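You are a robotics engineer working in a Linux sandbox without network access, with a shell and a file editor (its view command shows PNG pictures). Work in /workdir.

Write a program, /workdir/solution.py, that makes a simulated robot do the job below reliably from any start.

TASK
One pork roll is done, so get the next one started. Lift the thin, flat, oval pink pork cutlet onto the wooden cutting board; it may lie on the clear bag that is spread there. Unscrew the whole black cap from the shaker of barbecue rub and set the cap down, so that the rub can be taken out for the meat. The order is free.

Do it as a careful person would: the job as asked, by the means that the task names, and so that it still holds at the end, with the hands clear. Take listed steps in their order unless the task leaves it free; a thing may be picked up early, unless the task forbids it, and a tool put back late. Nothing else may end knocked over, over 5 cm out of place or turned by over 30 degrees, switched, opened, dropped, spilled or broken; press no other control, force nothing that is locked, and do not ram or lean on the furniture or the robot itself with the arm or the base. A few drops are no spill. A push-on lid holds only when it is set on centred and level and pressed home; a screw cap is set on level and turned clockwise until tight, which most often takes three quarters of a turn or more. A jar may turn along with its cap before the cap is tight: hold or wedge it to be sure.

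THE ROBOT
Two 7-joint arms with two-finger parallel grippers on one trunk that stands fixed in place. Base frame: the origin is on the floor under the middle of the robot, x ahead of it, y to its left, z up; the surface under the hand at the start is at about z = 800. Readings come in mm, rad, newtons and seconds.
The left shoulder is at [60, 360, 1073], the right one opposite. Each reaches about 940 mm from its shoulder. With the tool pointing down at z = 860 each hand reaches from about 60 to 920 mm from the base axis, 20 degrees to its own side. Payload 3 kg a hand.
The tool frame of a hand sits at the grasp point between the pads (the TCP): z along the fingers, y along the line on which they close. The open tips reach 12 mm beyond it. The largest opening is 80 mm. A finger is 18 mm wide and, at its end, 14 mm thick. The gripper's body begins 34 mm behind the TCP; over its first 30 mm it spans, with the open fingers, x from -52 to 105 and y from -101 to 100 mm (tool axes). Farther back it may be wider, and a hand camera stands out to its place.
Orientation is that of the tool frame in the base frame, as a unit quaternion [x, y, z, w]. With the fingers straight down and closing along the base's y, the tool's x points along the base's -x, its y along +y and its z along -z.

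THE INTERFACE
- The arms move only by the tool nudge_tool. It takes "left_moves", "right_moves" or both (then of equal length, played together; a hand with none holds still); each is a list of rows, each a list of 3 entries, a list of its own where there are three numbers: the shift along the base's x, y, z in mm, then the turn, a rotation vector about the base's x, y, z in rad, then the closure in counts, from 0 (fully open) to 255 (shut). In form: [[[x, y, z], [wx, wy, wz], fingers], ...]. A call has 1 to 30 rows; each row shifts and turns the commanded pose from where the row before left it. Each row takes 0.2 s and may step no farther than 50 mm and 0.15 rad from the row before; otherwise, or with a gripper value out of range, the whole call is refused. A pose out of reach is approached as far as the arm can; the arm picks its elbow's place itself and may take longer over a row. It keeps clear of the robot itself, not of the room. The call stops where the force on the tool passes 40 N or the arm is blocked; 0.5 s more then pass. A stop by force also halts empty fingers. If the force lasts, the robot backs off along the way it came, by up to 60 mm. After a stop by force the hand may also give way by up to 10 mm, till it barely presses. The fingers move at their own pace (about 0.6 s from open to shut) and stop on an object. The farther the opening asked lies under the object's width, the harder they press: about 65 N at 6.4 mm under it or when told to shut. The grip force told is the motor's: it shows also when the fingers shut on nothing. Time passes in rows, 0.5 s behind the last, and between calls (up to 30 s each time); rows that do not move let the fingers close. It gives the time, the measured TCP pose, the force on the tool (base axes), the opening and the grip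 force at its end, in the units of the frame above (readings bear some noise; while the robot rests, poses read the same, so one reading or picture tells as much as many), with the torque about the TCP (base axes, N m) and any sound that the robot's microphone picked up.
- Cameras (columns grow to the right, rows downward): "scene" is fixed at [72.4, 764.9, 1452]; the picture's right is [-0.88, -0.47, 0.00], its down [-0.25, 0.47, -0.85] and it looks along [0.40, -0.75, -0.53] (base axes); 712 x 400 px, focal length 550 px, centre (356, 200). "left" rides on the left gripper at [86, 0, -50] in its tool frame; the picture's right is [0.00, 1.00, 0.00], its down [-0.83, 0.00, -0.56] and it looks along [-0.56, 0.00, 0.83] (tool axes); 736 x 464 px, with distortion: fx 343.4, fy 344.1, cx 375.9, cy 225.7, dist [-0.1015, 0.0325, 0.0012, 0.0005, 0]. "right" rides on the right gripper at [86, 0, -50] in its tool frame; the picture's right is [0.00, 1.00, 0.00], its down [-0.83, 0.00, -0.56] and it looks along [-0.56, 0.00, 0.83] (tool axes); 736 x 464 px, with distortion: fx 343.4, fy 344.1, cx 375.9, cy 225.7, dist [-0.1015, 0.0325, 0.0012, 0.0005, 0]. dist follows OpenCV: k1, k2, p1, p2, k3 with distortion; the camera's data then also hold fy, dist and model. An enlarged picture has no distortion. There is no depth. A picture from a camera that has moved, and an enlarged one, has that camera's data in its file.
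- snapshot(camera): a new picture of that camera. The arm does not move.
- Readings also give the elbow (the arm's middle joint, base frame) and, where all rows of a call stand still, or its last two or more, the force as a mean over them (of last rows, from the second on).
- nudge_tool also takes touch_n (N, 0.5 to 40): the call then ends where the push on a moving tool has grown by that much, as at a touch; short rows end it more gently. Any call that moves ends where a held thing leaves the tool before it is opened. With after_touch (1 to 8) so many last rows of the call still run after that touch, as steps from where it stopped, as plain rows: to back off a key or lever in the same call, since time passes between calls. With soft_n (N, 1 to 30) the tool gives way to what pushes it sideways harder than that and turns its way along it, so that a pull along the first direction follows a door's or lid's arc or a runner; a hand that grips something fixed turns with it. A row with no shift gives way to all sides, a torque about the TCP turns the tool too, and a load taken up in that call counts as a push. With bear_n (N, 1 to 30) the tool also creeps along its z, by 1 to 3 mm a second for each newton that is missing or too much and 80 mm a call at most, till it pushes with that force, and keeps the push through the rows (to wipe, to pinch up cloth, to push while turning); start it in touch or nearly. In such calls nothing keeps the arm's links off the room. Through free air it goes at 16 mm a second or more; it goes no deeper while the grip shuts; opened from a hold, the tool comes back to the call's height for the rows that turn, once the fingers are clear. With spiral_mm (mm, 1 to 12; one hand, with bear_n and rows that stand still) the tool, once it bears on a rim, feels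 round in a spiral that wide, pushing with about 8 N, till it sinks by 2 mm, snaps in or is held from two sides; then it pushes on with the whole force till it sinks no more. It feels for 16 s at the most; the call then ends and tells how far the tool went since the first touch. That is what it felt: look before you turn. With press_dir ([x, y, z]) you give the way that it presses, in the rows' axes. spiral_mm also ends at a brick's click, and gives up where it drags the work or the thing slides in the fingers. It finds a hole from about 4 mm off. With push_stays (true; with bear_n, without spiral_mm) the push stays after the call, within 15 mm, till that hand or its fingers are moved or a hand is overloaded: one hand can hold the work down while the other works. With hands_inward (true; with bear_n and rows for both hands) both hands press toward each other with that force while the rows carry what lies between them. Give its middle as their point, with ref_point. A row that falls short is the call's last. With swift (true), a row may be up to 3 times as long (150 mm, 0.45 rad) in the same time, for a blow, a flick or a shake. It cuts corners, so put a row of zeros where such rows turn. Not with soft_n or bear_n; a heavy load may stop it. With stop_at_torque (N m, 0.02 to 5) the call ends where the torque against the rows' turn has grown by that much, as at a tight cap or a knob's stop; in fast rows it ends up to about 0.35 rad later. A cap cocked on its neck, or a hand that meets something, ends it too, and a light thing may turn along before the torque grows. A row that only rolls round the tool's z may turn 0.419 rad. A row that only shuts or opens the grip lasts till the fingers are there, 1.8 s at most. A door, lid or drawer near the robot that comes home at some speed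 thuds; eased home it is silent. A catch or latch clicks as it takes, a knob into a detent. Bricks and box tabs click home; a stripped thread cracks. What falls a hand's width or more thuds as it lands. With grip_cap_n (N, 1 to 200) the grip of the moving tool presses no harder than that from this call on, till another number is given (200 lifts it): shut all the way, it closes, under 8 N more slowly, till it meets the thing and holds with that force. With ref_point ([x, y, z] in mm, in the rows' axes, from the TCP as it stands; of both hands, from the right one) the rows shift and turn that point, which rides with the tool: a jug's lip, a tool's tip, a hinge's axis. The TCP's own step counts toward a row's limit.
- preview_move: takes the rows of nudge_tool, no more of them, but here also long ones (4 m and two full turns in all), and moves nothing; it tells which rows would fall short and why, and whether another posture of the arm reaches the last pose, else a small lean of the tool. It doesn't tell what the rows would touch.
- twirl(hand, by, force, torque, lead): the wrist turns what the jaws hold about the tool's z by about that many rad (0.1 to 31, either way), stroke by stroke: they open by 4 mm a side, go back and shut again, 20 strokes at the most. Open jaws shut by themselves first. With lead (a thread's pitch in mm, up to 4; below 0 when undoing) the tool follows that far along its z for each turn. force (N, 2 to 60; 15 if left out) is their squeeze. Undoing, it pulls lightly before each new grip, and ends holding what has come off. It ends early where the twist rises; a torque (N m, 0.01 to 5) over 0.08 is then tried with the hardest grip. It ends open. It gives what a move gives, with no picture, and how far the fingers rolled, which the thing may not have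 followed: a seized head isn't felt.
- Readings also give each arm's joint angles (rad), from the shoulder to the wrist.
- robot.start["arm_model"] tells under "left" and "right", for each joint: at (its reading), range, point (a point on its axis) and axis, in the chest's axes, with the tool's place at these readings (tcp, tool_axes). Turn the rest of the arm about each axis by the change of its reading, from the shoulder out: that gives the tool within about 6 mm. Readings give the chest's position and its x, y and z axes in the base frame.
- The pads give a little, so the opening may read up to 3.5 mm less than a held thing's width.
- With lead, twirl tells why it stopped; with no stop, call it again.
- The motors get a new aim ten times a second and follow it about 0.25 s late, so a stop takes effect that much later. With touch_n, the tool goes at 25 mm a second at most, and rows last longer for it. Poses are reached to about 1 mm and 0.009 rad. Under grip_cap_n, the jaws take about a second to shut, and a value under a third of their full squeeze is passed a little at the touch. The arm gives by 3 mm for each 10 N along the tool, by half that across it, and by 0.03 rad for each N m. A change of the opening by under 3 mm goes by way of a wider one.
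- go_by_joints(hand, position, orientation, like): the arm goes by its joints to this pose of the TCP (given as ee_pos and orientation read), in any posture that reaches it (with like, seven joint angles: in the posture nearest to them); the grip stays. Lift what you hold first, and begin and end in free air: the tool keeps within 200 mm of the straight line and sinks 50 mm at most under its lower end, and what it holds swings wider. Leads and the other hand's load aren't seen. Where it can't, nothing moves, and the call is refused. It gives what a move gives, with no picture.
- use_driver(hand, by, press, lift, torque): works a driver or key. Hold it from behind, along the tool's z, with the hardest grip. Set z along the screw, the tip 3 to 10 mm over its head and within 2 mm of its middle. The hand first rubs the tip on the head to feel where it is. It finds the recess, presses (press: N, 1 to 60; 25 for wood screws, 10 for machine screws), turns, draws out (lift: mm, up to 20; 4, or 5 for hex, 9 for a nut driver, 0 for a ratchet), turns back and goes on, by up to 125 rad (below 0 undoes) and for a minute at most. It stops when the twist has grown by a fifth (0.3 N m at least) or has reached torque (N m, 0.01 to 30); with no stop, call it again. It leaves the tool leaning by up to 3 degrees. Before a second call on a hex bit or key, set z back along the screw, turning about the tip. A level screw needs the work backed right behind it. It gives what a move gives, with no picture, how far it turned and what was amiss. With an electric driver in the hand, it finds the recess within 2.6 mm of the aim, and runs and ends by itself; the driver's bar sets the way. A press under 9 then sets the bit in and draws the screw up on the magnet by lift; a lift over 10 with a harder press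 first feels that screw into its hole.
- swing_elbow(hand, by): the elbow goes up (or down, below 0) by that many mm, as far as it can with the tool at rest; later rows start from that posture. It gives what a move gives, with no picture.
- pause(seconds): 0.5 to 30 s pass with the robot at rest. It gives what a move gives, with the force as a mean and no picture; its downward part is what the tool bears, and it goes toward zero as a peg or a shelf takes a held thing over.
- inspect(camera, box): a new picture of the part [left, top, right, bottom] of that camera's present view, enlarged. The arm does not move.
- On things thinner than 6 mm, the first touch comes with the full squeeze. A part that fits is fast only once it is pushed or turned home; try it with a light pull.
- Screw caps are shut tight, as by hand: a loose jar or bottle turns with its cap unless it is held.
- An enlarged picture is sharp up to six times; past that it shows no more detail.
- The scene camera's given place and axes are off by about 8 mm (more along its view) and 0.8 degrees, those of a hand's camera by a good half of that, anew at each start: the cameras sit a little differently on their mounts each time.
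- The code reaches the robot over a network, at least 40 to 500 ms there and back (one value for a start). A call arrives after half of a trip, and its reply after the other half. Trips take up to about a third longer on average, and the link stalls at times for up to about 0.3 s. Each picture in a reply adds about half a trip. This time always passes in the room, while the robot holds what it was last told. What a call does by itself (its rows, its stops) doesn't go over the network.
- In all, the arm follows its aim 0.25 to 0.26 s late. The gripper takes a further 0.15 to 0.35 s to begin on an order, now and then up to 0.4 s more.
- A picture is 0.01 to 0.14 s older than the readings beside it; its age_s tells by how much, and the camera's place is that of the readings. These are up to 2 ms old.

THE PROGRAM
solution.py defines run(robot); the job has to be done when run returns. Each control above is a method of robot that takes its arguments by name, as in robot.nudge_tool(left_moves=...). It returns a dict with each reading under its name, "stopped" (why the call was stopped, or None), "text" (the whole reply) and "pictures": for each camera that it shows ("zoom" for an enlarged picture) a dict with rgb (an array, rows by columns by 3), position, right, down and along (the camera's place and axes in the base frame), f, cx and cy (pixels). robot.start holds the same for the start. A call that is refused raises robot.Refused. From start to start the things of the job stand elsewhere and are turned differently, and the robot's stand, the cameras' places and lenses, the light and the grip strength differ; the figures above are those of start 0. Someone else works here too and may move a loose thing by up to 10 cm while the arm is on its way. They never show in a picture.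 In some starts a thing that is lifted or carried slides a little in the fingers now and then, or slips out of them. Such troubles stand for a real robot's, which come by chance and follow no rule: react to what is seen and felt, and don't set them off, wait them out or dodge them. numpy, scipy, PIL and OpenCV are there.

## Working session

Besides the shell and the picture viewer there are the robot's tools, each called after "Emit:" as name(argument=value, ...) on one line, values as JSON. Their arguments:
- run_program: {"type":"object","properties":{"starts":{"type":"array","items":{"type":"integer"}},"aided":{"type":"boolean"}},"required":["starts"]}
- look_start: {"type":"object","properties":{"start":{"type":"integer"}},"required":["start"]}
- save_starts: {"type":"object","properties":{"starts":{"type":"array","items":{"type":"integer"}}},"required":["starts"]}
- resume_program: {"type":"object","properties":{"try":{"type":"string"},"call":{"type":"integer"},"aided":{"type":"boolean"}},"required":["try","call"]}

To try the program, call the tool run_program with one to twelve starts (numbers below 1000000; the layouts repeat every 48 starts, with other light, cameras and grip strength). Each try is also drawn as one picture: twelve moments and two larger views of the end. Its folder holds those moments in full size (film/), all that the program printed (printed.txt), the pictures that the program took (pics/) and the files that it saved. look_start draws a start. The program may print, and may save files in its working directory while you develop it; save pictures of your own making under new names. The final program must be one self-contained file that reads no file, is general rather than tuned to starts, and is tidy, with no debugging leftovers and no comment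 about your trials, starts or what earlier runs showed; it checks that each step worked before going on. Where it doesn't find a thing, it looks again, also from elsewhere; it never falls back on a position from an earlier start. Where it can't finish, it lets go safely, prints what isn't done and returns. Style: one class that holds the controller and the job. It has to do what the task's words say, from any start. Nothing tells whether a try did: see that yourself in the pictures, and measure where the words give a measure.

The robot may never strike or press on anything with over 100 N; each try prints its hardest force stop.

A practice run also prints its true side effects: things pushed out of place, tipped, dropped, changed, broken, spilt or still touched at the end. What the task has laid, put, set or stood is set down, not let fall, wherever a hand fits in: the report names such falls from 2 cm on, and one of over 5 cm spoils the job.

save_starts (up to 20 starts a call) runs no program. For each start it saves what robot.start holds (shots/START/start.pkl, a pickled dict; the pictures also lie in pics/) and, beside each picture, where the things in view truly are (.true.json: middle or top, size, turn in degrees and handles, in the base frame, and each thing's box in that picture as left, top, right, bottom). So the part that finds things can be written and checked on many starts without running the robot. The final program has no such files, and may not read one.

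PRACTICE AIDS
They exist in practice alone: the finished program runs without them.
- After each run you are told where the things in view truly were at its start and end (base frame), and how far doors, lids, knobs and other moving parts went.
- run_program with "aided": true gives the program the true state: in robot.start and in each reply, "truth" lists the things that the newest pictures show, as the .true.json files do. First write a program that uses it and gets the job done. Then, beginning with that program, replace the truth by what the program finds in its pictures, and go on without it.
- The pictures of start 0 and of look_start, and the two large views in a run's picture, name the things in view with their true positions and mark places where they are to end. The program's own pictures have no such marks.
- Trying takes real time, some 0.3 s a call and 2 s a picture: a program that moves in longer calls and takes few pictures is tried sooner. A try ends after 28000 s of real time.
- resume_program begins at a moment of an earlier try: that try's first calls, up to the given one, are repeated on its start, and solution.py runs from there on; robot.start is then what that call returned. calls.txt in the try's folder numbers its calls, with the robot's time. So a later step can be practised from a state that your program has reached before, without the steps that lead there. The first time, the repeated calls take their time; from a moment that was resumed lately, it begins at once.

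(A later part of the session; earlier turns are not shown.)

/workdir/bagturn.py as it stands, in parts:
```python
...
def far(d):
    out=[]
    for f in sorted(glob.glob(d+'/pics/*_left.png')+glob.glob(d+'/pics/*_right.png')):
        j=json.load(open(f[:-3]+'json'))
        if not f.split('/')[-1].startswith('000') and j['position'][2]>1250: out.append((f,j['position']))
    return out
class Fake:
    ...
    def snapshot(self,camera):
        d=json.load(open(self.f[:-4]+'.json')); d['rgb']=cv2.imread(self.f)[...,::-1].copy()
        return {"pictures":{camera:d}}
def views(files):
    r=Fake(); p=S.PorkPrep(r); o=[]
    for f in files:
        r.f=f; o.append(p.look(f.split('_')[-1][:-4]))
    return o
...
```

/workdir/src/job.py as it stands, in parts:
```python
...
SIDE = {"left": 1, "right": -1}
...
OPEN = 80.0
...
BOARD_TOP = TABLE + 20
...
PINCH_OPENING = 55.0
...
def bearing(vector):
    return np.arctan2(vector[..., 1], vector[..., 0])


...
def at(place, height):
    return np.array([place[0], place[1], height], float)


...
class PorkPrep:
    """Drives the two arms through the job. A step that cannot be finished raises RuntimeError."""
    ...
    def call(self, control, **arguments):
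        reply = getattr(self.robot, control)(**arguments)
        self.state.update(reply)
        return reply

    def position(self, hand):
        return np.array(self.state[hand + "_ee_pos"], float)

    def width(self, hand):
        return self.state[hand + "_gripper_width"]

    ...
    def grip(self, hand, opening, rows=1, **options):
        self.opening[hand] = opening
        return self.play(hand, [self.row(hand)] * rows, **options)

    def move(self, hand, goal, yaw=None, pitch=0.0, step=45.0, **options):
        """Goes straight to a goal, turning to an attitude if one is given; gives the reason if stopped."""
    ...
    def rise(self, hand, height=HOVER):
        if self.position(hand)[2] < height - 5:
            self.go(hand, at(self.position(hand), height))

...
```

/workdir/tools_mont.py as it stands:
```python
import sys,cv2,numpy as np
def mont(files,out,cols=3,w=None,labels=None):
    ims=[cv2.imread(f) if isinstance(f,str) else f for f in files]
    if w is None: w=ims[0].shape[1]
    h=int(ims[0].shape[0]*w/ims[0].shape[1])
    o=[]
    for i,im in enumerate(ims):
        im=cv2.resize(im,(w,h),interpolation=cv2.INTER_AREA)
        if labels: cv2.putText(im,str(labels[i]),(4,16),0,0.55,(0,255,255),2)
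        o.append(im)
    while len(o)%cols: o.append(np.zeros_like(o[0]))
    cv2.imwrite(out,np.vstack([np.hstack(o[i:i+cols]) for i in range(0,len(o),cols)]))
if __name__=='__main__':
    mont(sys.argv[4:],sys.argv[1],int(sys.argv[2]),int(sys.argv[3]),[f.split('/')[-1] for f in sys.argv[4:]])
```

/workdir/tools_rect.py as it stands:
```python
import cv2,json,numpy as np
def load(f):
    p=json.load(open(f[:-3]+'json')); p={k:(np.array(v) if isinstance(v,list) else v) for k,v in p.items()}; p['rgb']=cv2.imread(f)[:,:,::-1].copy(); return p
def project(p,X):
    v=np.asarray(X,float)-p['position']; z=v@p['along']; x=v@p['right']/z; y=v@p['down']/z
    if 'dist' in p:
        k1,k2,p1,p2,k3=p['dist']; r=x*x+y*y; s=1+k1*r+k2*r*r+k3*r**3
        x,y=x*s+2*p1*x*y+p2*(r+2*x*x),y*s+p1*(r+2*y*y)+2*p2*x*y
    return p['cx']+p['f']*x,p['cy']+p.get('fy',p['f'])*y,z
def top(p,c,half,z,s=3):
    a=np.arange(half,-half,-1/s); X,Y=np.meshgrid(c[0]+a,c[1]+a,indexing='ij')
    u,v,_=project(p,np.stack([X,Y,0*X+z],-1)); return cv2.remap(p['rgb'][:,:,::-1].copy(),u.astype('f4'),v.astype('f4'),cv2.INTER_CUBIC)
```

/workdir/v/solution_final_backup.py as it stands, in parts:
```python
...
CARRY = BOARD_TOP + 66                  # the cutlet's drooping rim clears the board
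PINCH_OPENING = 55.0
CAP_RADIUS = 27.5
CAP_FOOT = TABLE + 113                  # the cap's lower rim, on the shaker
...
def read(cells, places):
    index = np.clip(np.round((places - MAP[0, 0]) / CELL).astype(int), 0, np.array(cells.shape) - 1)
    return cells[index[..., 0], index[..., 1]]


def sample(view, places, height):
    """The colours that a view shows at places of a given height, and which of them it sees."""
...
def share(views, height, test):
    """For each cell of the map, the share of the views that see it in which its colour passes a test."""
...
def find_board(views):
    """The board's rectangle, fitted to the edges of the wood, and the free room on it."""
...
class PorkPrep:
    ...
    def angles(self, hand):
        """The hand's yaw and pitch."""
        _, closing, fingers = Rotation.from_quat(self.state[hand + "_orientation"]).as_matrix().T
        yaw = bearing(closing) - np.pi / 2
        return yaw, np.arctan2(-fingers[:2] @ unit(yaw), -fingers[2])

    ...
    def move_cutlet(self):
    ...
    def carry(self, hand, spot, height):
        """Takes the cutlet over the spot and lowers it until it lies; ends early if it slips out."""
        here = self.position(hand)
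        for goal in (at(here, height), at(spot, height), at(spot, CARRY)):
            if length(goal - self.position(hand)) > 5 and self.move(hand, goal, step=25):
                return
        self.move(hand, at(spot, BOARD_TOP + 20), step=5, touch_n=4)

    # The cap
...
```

```bash
cd /workdir && grep -h -m1 'find_board' runs/026_start*/trace.txt; cat > t18.py <<'EOF'
from bagturn import *
for d in ['runs/026_start221','runs/027_start36','runs/027_start40','runs/028_start9012','runs/032_start508493','runs/032_start100544']:
    fs=[f for f,_ in far(d)]
    vs=views(fs[:12])
    for k in (0,6):
        b=S.find_board(vs[k:k+6]); print(d,b['score'],b['middle'],np.degrees(b['yaw']))
EOF
python3 t18.py; python3 -c "
import json,glob
f=glob.glob('shots/0/pics/*scene.true.json')[0]
t=json.load(open(f)); t=t.get('things',t) if isinstance(t,dict) else t
for x in t:
    if any(w in x['name'] for w in ('bag','cutlet','board')): print(x)
"; nproc
```

```text
   find_board -> {'score': 0.53, 'middle': [836.0, 484.0], 'yaw': -0.03}
   find_board -> {'score': 0.54, 'middle': [828.0, 288.0], 'yaw': -0.03}
   find_board -> {'score': 0.51, 'middle': [884.0, 132.0], 'yaw': -0.03}
   find_board -> {'score': 0.5, 'middle': [836.0, -16.0], 'yaw': -0.03}
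   find_board -> {'score': 0.5, 'middle': [840.0, 388.0], 'yaw': -0.03}
   find_board -> {'score': 0.5, 'middle': [832.0, 484.0], 'yaw': -0.03}
   find_board -> {'score': 0.61, 'middle': [840.0, 288.0], 'yaw': -0.03}
   find_board -> {'score': 0.39, 'middle': [888.0, 32.0], 'yaw': -0.03}
   find_board -> {'score': 0.4, 'middle': [888.0, 40.0], 'yaw': -0.03}
   find_board -> {'score': 0.39, 'middle': [836.0, 588.0], 'yaw': -0.03}
   find_board -> {'score': 0.43, 'middle': [868.0, 552.0], 'yaw': 1.54}
   find_board -> {'score': 0.48, 'middle': [940.0, 288.0], 'yaw': -0.03}
runs/026_start221 0.42713395 [868. 552.] 88.0
runs/026_start221 0.4223308 [868. 552.] 88.0
runs/027_start36 0.4218182 [820. 616.] 86.0
runs/027_start36 0.41705015 [820. 616.] 86.0
runs/027_start40 0.43165442 [812. 612.] 88.0
runs/027_start40 0.42399302 [812. 612.] 88.0
runs/028_start9012 0.43580648 [820. 612.] 88.0
runs/028_start9012 0.46214652 [892. 532.] -2.0
runs/032_start508493 0.408698 [860. 564.] 88.0
runs/032_start508493 0.3986131 [860. 564.] 88.0
runs/032_start100544 0.45712498 [936. 288.] 0.0
runs/032_start100544 0.4602351 [936. 288.] 0.0
{'name': 'pounded pork cutlet', 'centre': [399.0, 104.0, 804.0], 'corners': [[426.0, 27.0, 804.0], [436.0, 162.0, 803.0], [354.0, 156.0, 804.0], [365.0, 43.0, 804.0]], 'top_z': 809.0, 'box': [323, 256, 393, 314]}
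{'name': 'cutting board', 'top': [840.0, 187.0, 820.0], 'size': [360.0, 510.0], 'yaw': -90.0}
{'name': 'clear zip bag', 'centre': [716.0, 187.0, 820.0], 'corners': [[854.0, 311.0, 820.0], [605.0, 335.0, 820.0], [579.0, 63.0, 820.0], [828.0, 39.0, 820.0]], 'top_z': 821.0, 'box': [79, 199, 283, 312]}
{'name': 'bamboo cutting board', 'centre': [840.0, 187.0, 810.0], 'size': [386.0, 538.0, 20.0], 'yaw': -92.0, 'tilt': 0, 'foot_top_z': [800.0, 820.0], 'box': [0, 182, 306, 319]}
2
```

```bash
cd /workdir && cat > exp/rel0.py <<'EOF'


def _bag(p, label, cam="scene"):
    r = p.robot.snapshot(camera=cam)
    t = r["truth"]; t = t.get("things", t) if isinstance(t, dict) else t
    out = f"{label:14s}"
    for x in t:
        if x["name"] in ("clear zip bag", "pounded pork cutlet"):
            c = np.array(x["corners"], float)
            out += f" | {x['name'][:7]} {x['centre']} top {x['top_z']} ang {np.degrees(bearing(c[0]-c[1]+c[3]-c[2])):.1f}"
    h = p.h
    print(out, "| tcp", p.position(h), "w", p.width(h), "F", p.state.get(h + "_mean force"), flush=True)

def _make(robot):
    p = PorkPrep.__new__(PorkPrep)
    p.robot, p.state, p.opening = robot, dict(robot.start), {h: OPEN for h in SIDE}
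    p.h = min(SIDE, key=p.width); p.opening[p.h] = 0
    return p
EOF
cat > exp/rel1.py <<'EOF'

def run(robot):
    p = _make(robot); h = p.h; spot = p.position(h)[:2]
    _bag(p, "over")
    print(p.move(h, at(spot, BOARD_TOP + 20), step=5, touch_n=4))
    _bag(p, "low")
    p.grip(h, PINCH_OPENING)
    _bag(p, "open")
    p.call("pause", seconds=2)
    _bag(p, "open+2s")
    p.rise(h)
    _bag(p, "up")
EOF
cat src/job.py exp/rel0.py exp/rel1.py > solution.py
```

```text
(no output)
```

Emit:
resume_program(try="032_start907152", call=26, aided=true)

```text
start 907152: the program ran to its end; ended at 66 s after 9 calls; force stops 0; side effects: none; picture: runs/033_start907152/film.png
truly, at the start (base frame, mm): pounded pork cutlet middle [399.0, 104.0, 804.0]; cutting board top [840.0, 187.0, 820.0], turned -90.0 degrees; barbecue rub shaker middle [361.0, -56.0, 865.0], turned -94.0 degrees; sauce flip lid middle [659.0, -180.0, 991.0], turned to -0.0 degrees (shut 0.0, open 150.0); barbecue sauce bottle middle [660.0, -180.0, 893.0], turned -90.0 degrees; shaker flap middle [358.0, -62.0, 947.0], turned to 62.0 degrees (shut 0.0, open 130.0); black sifter cap middle [361.0, -56.0, 925.0], turned -94.0 degrees; button middle [505.0, -130.0, 817.0], slid to -0.0 (shut 0.0, open 2.0); probe thermometer middle [505.0, -215.0, 808.0], turned -90.0 degrees; pastry brush middle [575.0, -260.0, 806.0], turned -90.0 degrees; steel sauce bowl middle [690.0, -285.0, 826.0], turned -90.0 degrees; slab of sliced bacon middle [604.0, 374.0, 826.0]; bacon wrapper middle [596.0, 398.0, 818.0]; tongs middle [518.0, -486.0, 815.0], turned -90.0 degrees; bacon-wrapped pork roll middle [630.0, -492.0, 826.0]; clear zip bag middle [716.0, 187.0, 820.0]
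truly, at the end (base frame, mm): pounded pork cutlet middle [702.0, 226.0, 824.0]; cutting board top [840.0, 187.0, 820.0], turned -90.0 degrees; barbecue rub shaker middle [361.0, -56.0, 865.0], turned -94.0 degrees; clear zip bag middle [706.0, 173.0, 820.0]; slab of sliced bacon middle [604.0, 374.0, 826.0]; bamboo cutting board middle [840.0, 187.0, 810.0], turned -92.0 degrees; bacon wrapper middle [596.0, 398.0, 818.0]; pickle slice middle [946.0, 201.0, 845.0], turned -90.0 degrees; pickle slice middle [951.0, 239.0, 845.0], turned 80.0 degrees; blue-rimmed tub lid middle [979.0, 217.0, 877.0], turned -94.0 degrees; pickle slice middle [952.0, 238.0, 837.0], turned -88.0 degrees; pickle slice middle [949.0, 201.0, 837.0], turned 88.0 degrees; pickle slice middle [951.0, 202.0, 828.0], turned -98.0 degrees; yellow mustard bottle middle [986.0, 324.0, 919.0], turned 110.0 degrees; pickle slice middle [954.0, 238.0, 828.0], turned 87.0 degrees; pickle slice middle [973.0, 199.0, 845.0], turned -97.0 degrees
truly, parts that move: sauce flip lid turns from 0 (shut) to 150 (open) degrees: -0 at the start, -0 to -0 on the way, -0 at the end; shaker flap turns from 0 (shut) to 130 (open) degrees: 62 at the start, 62 to 62 on the way, 62 at the end; button slides from 0 (shut) to 2 (open) mm: -0 at the start, -0 to -0 on the way, -0 at the end
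over           | pounded [677.0, 223.0, 869.0] top 880.0 ang -84.0 | clear z [716.0, 187.0, 820.0] top 821.0 ang -5.5 | tcp [680.  224.1 885.7] w 0.8 F None
None
low            | pounded [678.0, 222.0, 826.0] top 835.0 ang -83.6 | clear z [716.0, 187.0, 820.0] top 821.0 ang -5.2 | tcp [680.2 223.3 841.1] w 0.8 F None
open           | pounded [702.0, 226.0, 824.0] top 830.0 ang -44.1 | clear z [706.0, 173.0, 820.0] top 821.0 ang -49.1 | tcp [680.4 223.3 841.1] w 54.7 F [-0.19, -0.23, 0.51]
open+2s        | pounded [702.0, 226.0, 824.0] top 830.0 ang -44.1 | clear z [706.0, 173.0, 820.0] top 821.0 ang -49.1 | tcp [680.5 223.2 841.1] w 54.7 F [0.12, -0.1, 0.35]
up             | pounded [702.0, 226.0, 824.0] top 829.0 ang -44.1 | clear z [706.0, 173.0, 820.0] top 821.0 ang -49.1 | tcp [ 679.7  222.8 1048.1] w 54.7 F [0.12, -0.1, 0.35]
```

```bash
cd /workdir && cat > exp/rel2.py <<'EOF'

def run(robot):
    p = _make(robot); h = p.h; spot = p.position(h)[:2]
    p.move(h, at(spot, BOARD_TOP + 40), step=5, touch_n=4); p.grip(h, 0, 3)
    _bag(p, "40")
    for z in (32, 26, 20):
        p.move(h, at(spot, BOARD_TOP + z), step=5, touch_n=4); p.grip(h, 0, 3)
        _bag(p, str(z))
    p.robot.snapshot(camera=h)
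    for w in (5, 10, 15, 20, 25, 30, 40, 55):
        p.grip(h, w, 2)
        _bag(p, f"w{w}", h)
    p.rise(h)
    _bag(p, "up")
EOF
cat src/job.py exp/rel0.py exp/rel2.py > solution.py
```

```text
(no output)
```

Emit:
resume_program(try="032_start907152", call=26, aided=true)

```text
start 907152: the program ran to its end; ended at 84 s after 31 calls; force stops 0; side effects: none; picture: runs/034_start907152/film.png
truly, at the start (base frame, mm): pounded pork cutlet middle [399.0, 104.0, 804.0]; cutting board top [840.0, 187.0, 820.0], turned -90.0 degrees; barbecue rub shaker middle [361.0, -56.0, 865.0], turned -94.0 degrees; sauce flip lid middle [659.0, -180.0, 991.0], turned to -0.0 degrees (shut 0.0, open 150.0); barbecue sauce bottle middle [660.0, -180.0, 893.0], turned -90.0 degrees; shaker flap middle [358.0, -62.0, 947.0], turned to 62.0 degrees (shut 0.0, open 130.0); black sifter cap middle [361.0, -56.0, 925.0], turned -94.0 degrees; button middle [505.0, -130.0, 817.0], slid to -0.0 (shut 0.0, open 2.0); probe thermometer middle [505.0, -215.0, 808.0], turned -90.0 degrees; pastry brush middle [575.0, -260.0, 806.0], turned -90.0 degrees; steel sauce bowl middle [690.0, -285.0, 826.0], turned -90.0 degrees; slab of sliced bacon middle [604.0, 374.0, 826.0]; bacon wrapper middle [596.0, 398.0, 818.0]; tongs middle [518.0, -486.0, 815.0], turned -90.0 degrees; bacon-wrapped pork roll middle [630.0, -492.0, 826.0]; clear zip bag middle [716.0, 187.0, 820.0]
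truly, at the end (base frame, mm): pounded pork cutlet middle [694.0, 225.0, 824.0]; cutting board top [840.0, 187.0, 820.0], turned -90.0 degrees; barbecue rub shaker middle [361.0, -56.0, 865.0], turned -94.0 degrees; clear zip bag middle [723.0, 179.0, 820.0]; slab of sliced bacon middle [604.0, 374.0, 826.0]; bamboo cutting board middle [840.0, 187.0, 810.0], turned -92.0 degrees; bacon wrapper middle [596.0, 398.0, 818.0]; pickle slice middle [946.0, 201.0, 845.0], turned -90.0 degrees; pickle slice middle [951.0, 239.0, 845.0], turned 80.0 degrees; blue-rimmed tub lid middle [979.0, 217.0, 877.0], turned -94.0 degrees; pickle slice middle [952.0, 238.0, 837.0], turned -88.0 degrees; pickle slice middle [949.0, 201.0, 837.0], turned 88.0 degrees; pickle slice middle [951.0, 202.0, 828.0], turned -98.0 degrees; yellow mustard bottle middle [986.0, 324.0, 919.0], turned 110.0 degrees; pickle slice middle [973.0, 199.0, 845.0], turned -97.0 degrees; pickle slice middle [977.0, 235.0, 845.0], turned 85.0 degrees
truly, parts that move: sauce flip lid turns from 0 (shut) to 150 (open) degrees: -0 at the start, -0 to -0 on the way, -0 at the end; shaker flap turns from 0 (shut) to 130 (open) degrees: 62 at the start, 62 to 62 on the way, 62 at the end; button slides from 0 (shut) to 2 (open) mm: -0 at the start, -0 to -0 on the way, -0 at the end
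40             | pounded [677.0, 224.0, 844.0] top 854.0 ang -84.0 | clear z [716.0, 187.0, 820.0] top 821.0 ang -5.5 | tcp [680.2 225.4 860.1] w 0.8 F [-0.01, -0.23, -0.98]
32             | pounded [677.0, 221.0, 835.0] top 846.0 ang -84.2 | clear z [716.0, 187.0, 820.0] top 821.0 ang -5.5 | tcp [679.6 222.4 851.7] w 0.8 F [-0.02, -0.08, -1.2]
26             | pounded [678.0, 222.0, 831.0] top 841.0 ang -84.0 | clear z [717.0, 187.0, 820.0] top 821.0 ang -5.5 | tcp [680.2 223.7 846.9] w 0.4 F [-0.13, 0.04, -1.06]
20             | pounded [677.0, 223.0, 826.0] top 835.0 ang -83.9 | clear z [716.0, 187.0, 820.0] top 821.0 ang -5.4 | tcp [679.4 225.  840.8] w 0.4 F [0.27, 0.01, -0.54]
w5             | pounded [678.0, 223.0, 825.0] top 832.0 ang -10.9 | clear z [712.0, 182.0, 820.0] top 821.0 ang -14.3 | tcp [679.3 225.  841.5] w 4.8 F [-0.15, 0.29, 1.52]
w10            | pounded [683.0, 224.0, 824.0] top 830.0 ang -11.5 | clear z [714.0, 180.0, 820.0] top 821.0 ang -17.3 | tcp [679.7 224.8 840.8] w 9.7 F [-0.06, 0.08, 1.91]
w15            | pounded [683.0, 224.0, 824.0] top 829.0 ang -11.5 | clear z [714.0, 180.0, 820.0] top 821.0 ang -17.3 | tcp [679.5 224.8 840.7] w 15.0 F [-0.15, -0.13, 1.5]
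w20            | pounded [683.0, 224.0, 824.0] top 829.0 ang -11.5 | clear z [714.0, 180.0, 820.0] top 821.0 ang -17.3 | tcp [679.5 224.8 840.9] w 19.8 F [-0.1, 0.05, 0.8]
w25            | pounded [683.0, 224.0, 824.0] top 829.0 ang -11.4 | clear z [714.0, 180.0, 820.0] top 821.0 ang -17.3 | tcp [679.5 224.7 840.4] w 24.6 F [-0.29, 0.17, 1.29]
w30            | pounded [685.0, 224.0, 824.0] top 829.0 ang -11.4 | clear z [715.0, 180.0, 820.0] top 821.0 ang -17.3 | tcp [679.4 224.7 840.6] w 29.7 F [-0.56, 0.05, 0.75]
w40            | pounded [687.0, 224.0, 824.0] top 829.0 ang -10.2 | clear z [717.0, 180.0, 820.0] top 821.0 ang -18.2 | tcp [679.4 224.7 840.8] w 39.7 F [-0.28, -0.15, 0.79]
w55            | pounded [694.0, 225.0, 824.0] top 829.0 ang -17.4 | clear z [723.0, 179.0, 820.0] top 821.0 ang -19.9 | tcp [679.4 224.6 840.5] w 54.3 F [-0.51, 0.05, 0.89]
up             | pounded [694.0, 225.0, 824.0] top 829.0 ang -17.4 | clear z [723.0, 179.0, 820.0] top 821.0 ang -19.9 | tcp [ 677.8  223.1 1049.6] w 54.6 F [-0.51, 0.05, 0.89]
```

```bash
cd /workdir && d=$(ls -d runs/* | tail -1); python3 tools_mont.py v/a.png 3 560 $(ls $d/pics/*left.png | tail -9)
```

```text
(no output)
```

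View /workdir/v/a.png

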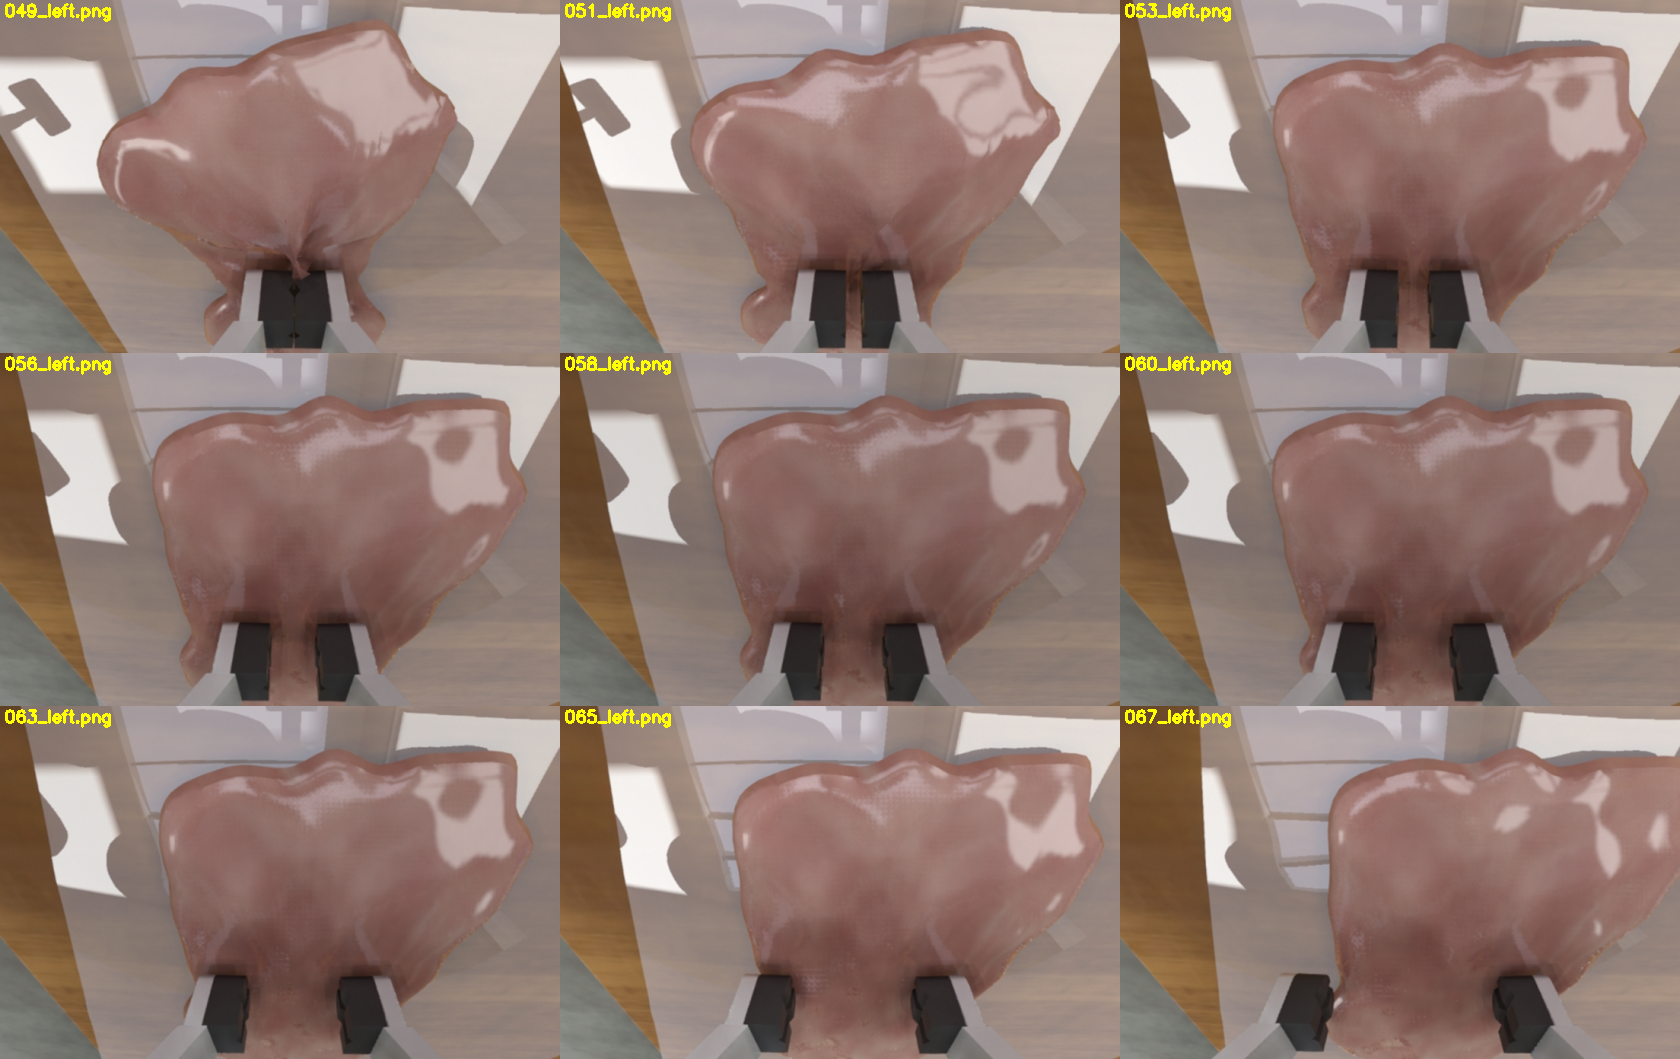

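```bash
cd /workdir && cat > exp/rel3.py <<'EOF'

def run(robot):
    p = _make(robot); h = p.h; spot = p.position(h)[:2]
    p.move(h, at(spot, BOARD_TOP + Z), step=5, touch_n=4)
    _bag(p, "low")
    p.grip(h, W, 2)
    _bag(p, f"w{W}", h)
    p.rise(h)
    _bag(p, "up")
EOF
(cat src/job.py exp/rel0.py exp/rel3.py; echo "Z, W = 26, 14") > solution.py
```

```text
(no output)
```

Emit:
resume_program(try="032_start907152", call=26, aided=true)

```text
start 907152: the program ran to its end; ended at 62 s after 6 calls; force stops 0; side effects: none; picture: runs/035_start907152/film.png
truly, at the start (base frame, mm): pounded pork cutlet middle [399.0, 104.0, 804.0]; cutting board top [840.0, 187.0, 820.0], turned -90.0 degrees; barbecue rub shaker middle [361.0, -56.0, 865.0], turned -94.0 degrees; sauce flip lid middle [659.0, -180.0, 991.0], turned to -0.0 degrees (shut 0.0, open 150.0); barbecue sauce bottle middle [660.0, -180.0, 893.0], turned -90.0 degrees; shaker flap middle [358.0, -62.0, 947.0], turned to 62.0 degrees (shut 0.0, open 130.0); black sifter cap middle [361.0, -56.0, 925.0], turned -94.0 degrees; button middle [505.0, -130.0, 817.0], slid to -0.0 (shut 0.0, open 2.0); probe thermometer middle [505.0, -215.0, 808.0], turned -90.0 degrees; pastry brush middle [575.0, -260.0, 806.0], turned -90.0 degrees; steel sauce bowl middle [690.0, -285.0, 826.0], turned -90.0 degrees; slab of sliced bacon middle [604.0, 374.0, 826.0]; bacon wrapper middle [596.0, 398.0, 818.0]; tongs middle [518.0, -486.0, 815.0], turned -90.0 degrees; bacon-wrapped pork roll middle [630.0, -492.0, 826.0]; clear zip bag middle [716.0, 187.0, 820.0]
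truly, at the end (base frame, mm): pounded pork cutlet middle [684.0, 224.0, 824.0]; cutting board top [840.0, 187.0, 820.0], turned -90.0 degrees; barbecue rub shaker middle [361.0, -56.0, 865.0], turned -94.0 degrees; clear zip bag middle [717.0, 186.0, 820.0]; slab of sliced bacon middle [604.0, 374.0, 826.0]; bamboo cutting board middle [840.0, 187.0, 810.0], turned -92.0 degrees; bacon wrapper middle [596.0, 398.0, 818.0]; pickle slice middle [946.0, 201.0, 845.0], turned -90.0 degrees; pickle slice middle [951.0, 239.0, 845.0], turned 80.0 degrees; blue-rimmed tub lid middle [979.0, 217.0, 877.0], turned -94.0 degrees; pickle slice middle [952.0, 238.0, 837.0], turned -88.0 degrees; pickle slice middle [949.0, 201.0, 837.0], turned 88.0 degrees; pickle slice middle [951.0, 202.0, 828.0], turned -98.0 degrees; yellow mustard bottle middle [986.0, 324.0, 919.0], turned 110.0 degrees; pickle slice middle [973.0, 199.0, 845.0], turned -97.0 degrees; pickle slice middle [977.0, 235.0, 845.0], turned 85.0 degrees
truly, parts that move: sauce flip lid turns from 0 (shut) to 150 (open) degrees: -0 at the start, -0 to -0 on the way, -0 at the end; shaker flap turns from 0 (shut) to 130 (open) degrees: 62 at the start, 62 to 62 on the way, 62 at the end; button slides from 0 (shut) to 2 (open) mm: -0 at the start, -0 to -0 on the way, -0 at the end
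low            | pounded [678.0, 223.0, 831.0] top 841.0 ang -84.0 | clear z [717.0, 187.0, 820.0] top 821.0 ang -5.5 | tcp [680.6 224.8 846.7] w 0.8 F None
w14            | pounded [685.0, 224.0, 824.0] top 830.0 ang -91.1 | clear z [717.0, 186.0, 820.0] top 821.0 ang -6.7 | tcp [680.5 224.8 846.9] w 14.1 F [-0.02, -0.21, -0.35]
up             | pounded [684.0, 224.0, 824.0] top 830.0 ang -8.2 | clear z [717.0, 186.0, 820.0] top 821.0 ang -6.7 | tcp [ 679.6  223.1 1048.9] w 14.1 F [-0.02, -0.21, -0.35]
```

```bash
cd /workdir && (cat src/job.py exp/rel0.py exp/rel3.py; echo "Z, W = 30, 14") > solution.py
```

```text
(no output)
```

Emit:
resume_program(try="032_start907152", call=26, aided=true)

```text
start 907152: the program ran to its end; ended at 62 s after 6 calls; force stops 0; side effects: none; picture: runs/036_start907152/film.png
truly, at the start (base frame, mm): pounded pork cutlet middle [399.0, 104.0, 804.0]; cutting board top [840.0, 187.0, 820.0], turned -90.0 degrees; barbecue rub shaker middle [361.0, -56.0, 865.0], turned -94.0 degrees; sauce flip lid middle [659.0, -180.0, 991.0], turned to -0.0 degrees (shut 0.0, open 150.0); barbecue sauce bottle middle [660.0, -180.0, 893.0], turned -90.0 degrees; shaker flap middle [358.0, -62.0, 947.0], turned to 62.0 degrees (shut 0.0, open 130.0); black sifter cap middle [361.0, -56.0, 925.0], turned -94.0 degrees; button middle [505.0, -130.0, 817.0], slid to -0.0 (shut 0.0, open 2.0); probe thermometer middle [505.0, -215.0, 808.0], turned -90.0 degrees; pastry brush middle [575.0, -260.0, 806.0], turned -90.0 degrees; steel sauce bowl middle [690.0, -285.0, 826.0], turned -90.0 degrees; slab of sliced bacon middle [604.0, 374.0, 826.0]; bacon wrapper middle [596.0, 398.0, 818.0]; tongs middle [518.0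, -486.0, 815.0], turned -90.0 degrees; bacon-wrapped pork roll middle [630.0, -492.0, 826.0]; clear zip bag middle [716.0, 187.0, 820.0]
truly, at the end (base frame, mm): pounded pork cutlet middle [683.0, 224.0, 824.0]; cutting board top [840.0, 187.0, 820.0], turned -90.0 degrees; barbecue rub shaker middle [361.0, -56.0, 865.0], turned -94.0 degrees; clear zip bag middle [717.0, 187.0, 820.0]; slab of sliced bacon middle [604.0, 374.0, 826.0]; bamboo cutting board middle [840.0, 187.0, 810.0], turned -92.0 degrees; bacon wrapper middle [596.0, 398.0, 818.0]; pickle slice middle [946.0, 201.0, 845.0], turned -90.0 degrees; pickle slice middle [951.0, 239.0, 845.0], turned 80.0 degrees; blue-rimmed tub lid middle [979.0, 217.0, 877.0], turned -94.0 degrees; pickle slice middle [952.0, 238.0, 837.0], turned -88.0 degrees; pickle slice middle [949.0, 201.0, 837.0], turned 88.0 degrees; yellow mustard bottle middle [986.0, 324.0, 919.0], turned 110.0 degrees; pickle slice middle [951.0, 202.0, 828.0], turned -98.0 degrees; pickle slice middle [973.0, 199.0, 845.0], turned -97.0 degrees; pickle slice middle [977.0, 235.0, 845.0], turned 85.0 degrees
truly, parts that move: sauce flip lid turns from 0 (shut) to 150 (open) degrees: -0 at the start, -0 to -0 on the way, -0 at the end; shaker flap turns from 0 (shut) to 130 (open) degrees: 62 at the start, 62 to 62 on the way, 62 at the end; button slides from 0 (shut) to 2 (open) mm: -0 at the start, -0 to -0 on the way, -0 at the end
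low            | pounded [678.0, 223.0, 835.0] top 845.0 ang -84.2 | clear z [716.0, 187.0, 820.0] top 821.0 ang -5.5 | tcp [680.4 224.2 851.1] w 0.3 F None
w14            | pounded [683.0, 224.0, 824.0] top 830.0 ang -87.8 | clear z [717.0, 187.0, 820.0] top 821.0 ang -5.5 | tcp [680.4 224.3 851.2] w 14.4 F [-0.23, -0.01, -0.41]
up             | pounded [683.0, 224.0, 824.0] top 830.0 ang -91.1 | clear z [717.0, 187.0, 820.0] top 821.0 ang -5.5 | tcp [ 679.8  223.4 1048.5] w 14.4 F [-0.23, -0.01, -0.41]
```

```bash
cd /workdir && cp v/solution_final_backup.py solution.py && cat > t19.py <<'EOF'
from bagturn import *
ims=[];ls=[]
for d in ['runs/027_start36','runs/028_start9012','runs/032_start508493','runs/032_start444123']:
    fs=[f for f,_ in far(d)]
    vs=views(fs[:6]); b=S.find_board(vs)
    wood=S.share(vs,820.,S.is_wood)
    m=0;n=1e-6
    for v in vs:
        c,seen=S.sample(v,S.MAP,820.); m=m+c*seen[...,None]; n=n+seen[...,None]
    im=np.uint8(np.clip(m/n*110,0,255))[...,::-1].copy()
    im[abs(b['inside'])<1.5]=(0,255,0)
    w=cv2.cvtColor(np.uint8(wood*255),cv2.COLOR_GRAY2BGR); w[n[...,0]<.5]=(120,0,0); w[abs(b['inside'])<1.5]=(0,255,0)
    ims+=[im[::-1,::-1][:380,:480],w[::-1,::-1][:380,:480]]; ls+=[d[5:],'']
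mont(ims,'v/a.png',4,480,ls)
EOF
python3 t19.py
```

```text
(no output)
```

View /workdir/v/a.png

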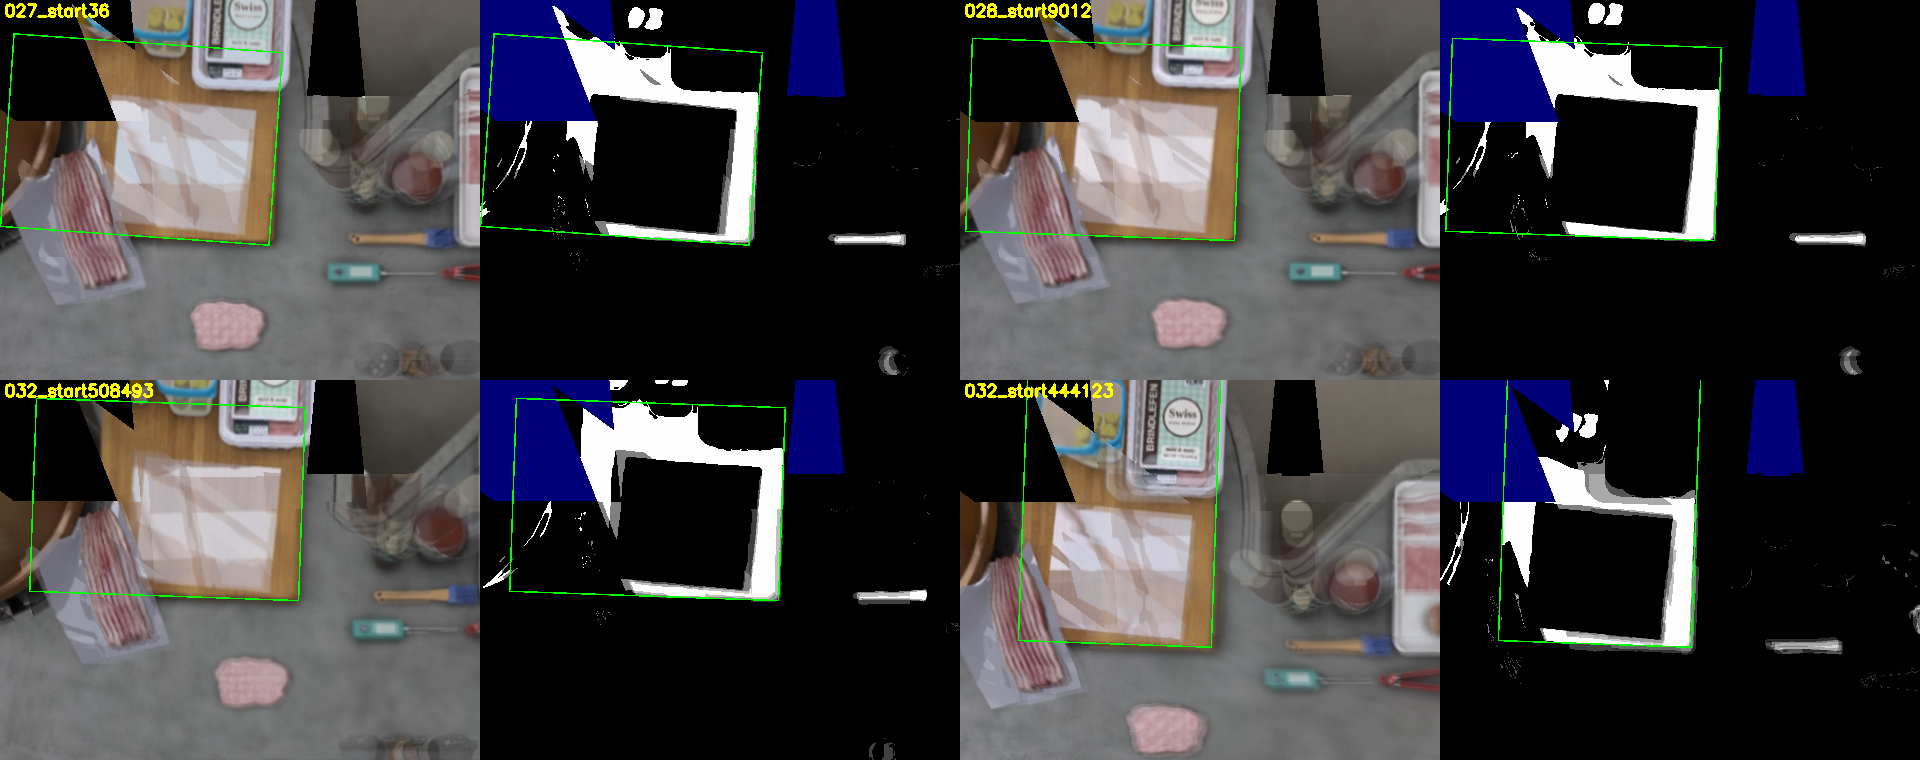

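```bash
cd /workdir && python3 - <<'EOF'
s=open('src/job.py').read()
a='''PINCH_OPENING = 55.0
'''
b='''LAY = BOARD_TOP + 26                    # the rim comes to lie; lower, the fingertips would drag meat and bag
PINCH_OPENING = 55.0
UNFOLD_OPENING = 14.0
'''
assert s.count(a)==1; s=s.replace(a,b)
a='''        """Takes the cutlet over the spot and lowers it until it lies; ends early if it slips out."""'''
b='''        """Takes the cutlet over the spot, lowers it and lets its fold spread; ends early if it slips out."""'''
assert s.count(a)==1; s=s.replace(a,b)
a='''        self.move(hand, at(spot, BOARD_TOP + 20), step=5, touch_n=4)
'''
b='''        self.move(hand, at(spot, LAY), step=5, touch_n=4)
        self.grip(hand, UNFOLD_OPENING, 2)
'''
assert s.count(a)==1; s=s.replace(a,b)
open('src/job.py','w').write(s)
EOF
diff src/job.py v/solution_final_backup.py
cat > exp/rel4.py <<'EOF'

def _things(r):
    t = r["truth"]; t = t.get("things", t) if isinstance(t, dict) else t
    return {x["name"]: x for x in t}
def _ang(x):
    c = np.array(x["corners"], float); return np.degrees(bearing(c[0]-c[1]+c[3]-c[2]))
_S = {}
_carry = PorkPrep.carry
def carry(self, hand, spot, height):
    self.h = hand
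    _carry(self, hand, spot, height)
PorkPrep.carry = carry
_grip = PorkPrep.grip
def grip(self, hand, opening, rows=1, **o):
    if opening == UNFOLD_OPENING:
        t = _things(self.robot.snapshot(camera=hand)); c = t.get("pounded pork cutlet", {})
        print("low: tcp z", self.position(hand)[2], "F", self.state[hand + "_contact_force"], "cutlet", c.get("centre"), c.get("top_z"), "yaw", round(np.degrees(self.angles(hand)[0])))
    return _grip(self, hand, opening, rows, **o)
PorkPrep.grip = grip
_survey = PorkPrep.survey
def survey(self, st):
    if hasattr(self, "h"):
        t = _things(self.robot.snapshot(camera=self.h)); b = t["clear zip bag"]
        print("RESULT bag", b["centre"], "turn %.1f" % ((_ang(b) + 5.5 + 45) % 90 - 45), "cutlet", t["pounded pork cutlet"]["centre"], t["pounded pork cutlet"]["top_z"], "board", t.get("cutting board", {}).get("top"))
        raise StopIteration
    return _survey(self, st)
PorkPrep.survey = survey
def run(robot):
    try: PorkPrep(robot).move_cutlet()
    except StopIteration: pass
EOF
cat src/job.py exp/rel4.py > solution.py
```

```text
26d25
< LAY = BOARD_TOP + 26                    # the rim comes to lie; lower, the fingertips would drag meat and bag
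28d26
< UNFOLD_OPENING = 14.0
539c537
<         """Takes the cutlet over the spot, lowers it and lets its fold spread; ends early if it slips out."""
---
>         """Takes the cutlet over the spot and lowers it until it lies; ends early if it slips out."""
544,545c542
<         self.move(hand, at(spot, LAY), step=5, touch_n=4)
<         self.grip(hand, UNFOLD_OPENING, 2)
---
>         self.move(hand, at(spot, BOARD_TOP + 20), step=5, touch_n=4)
```

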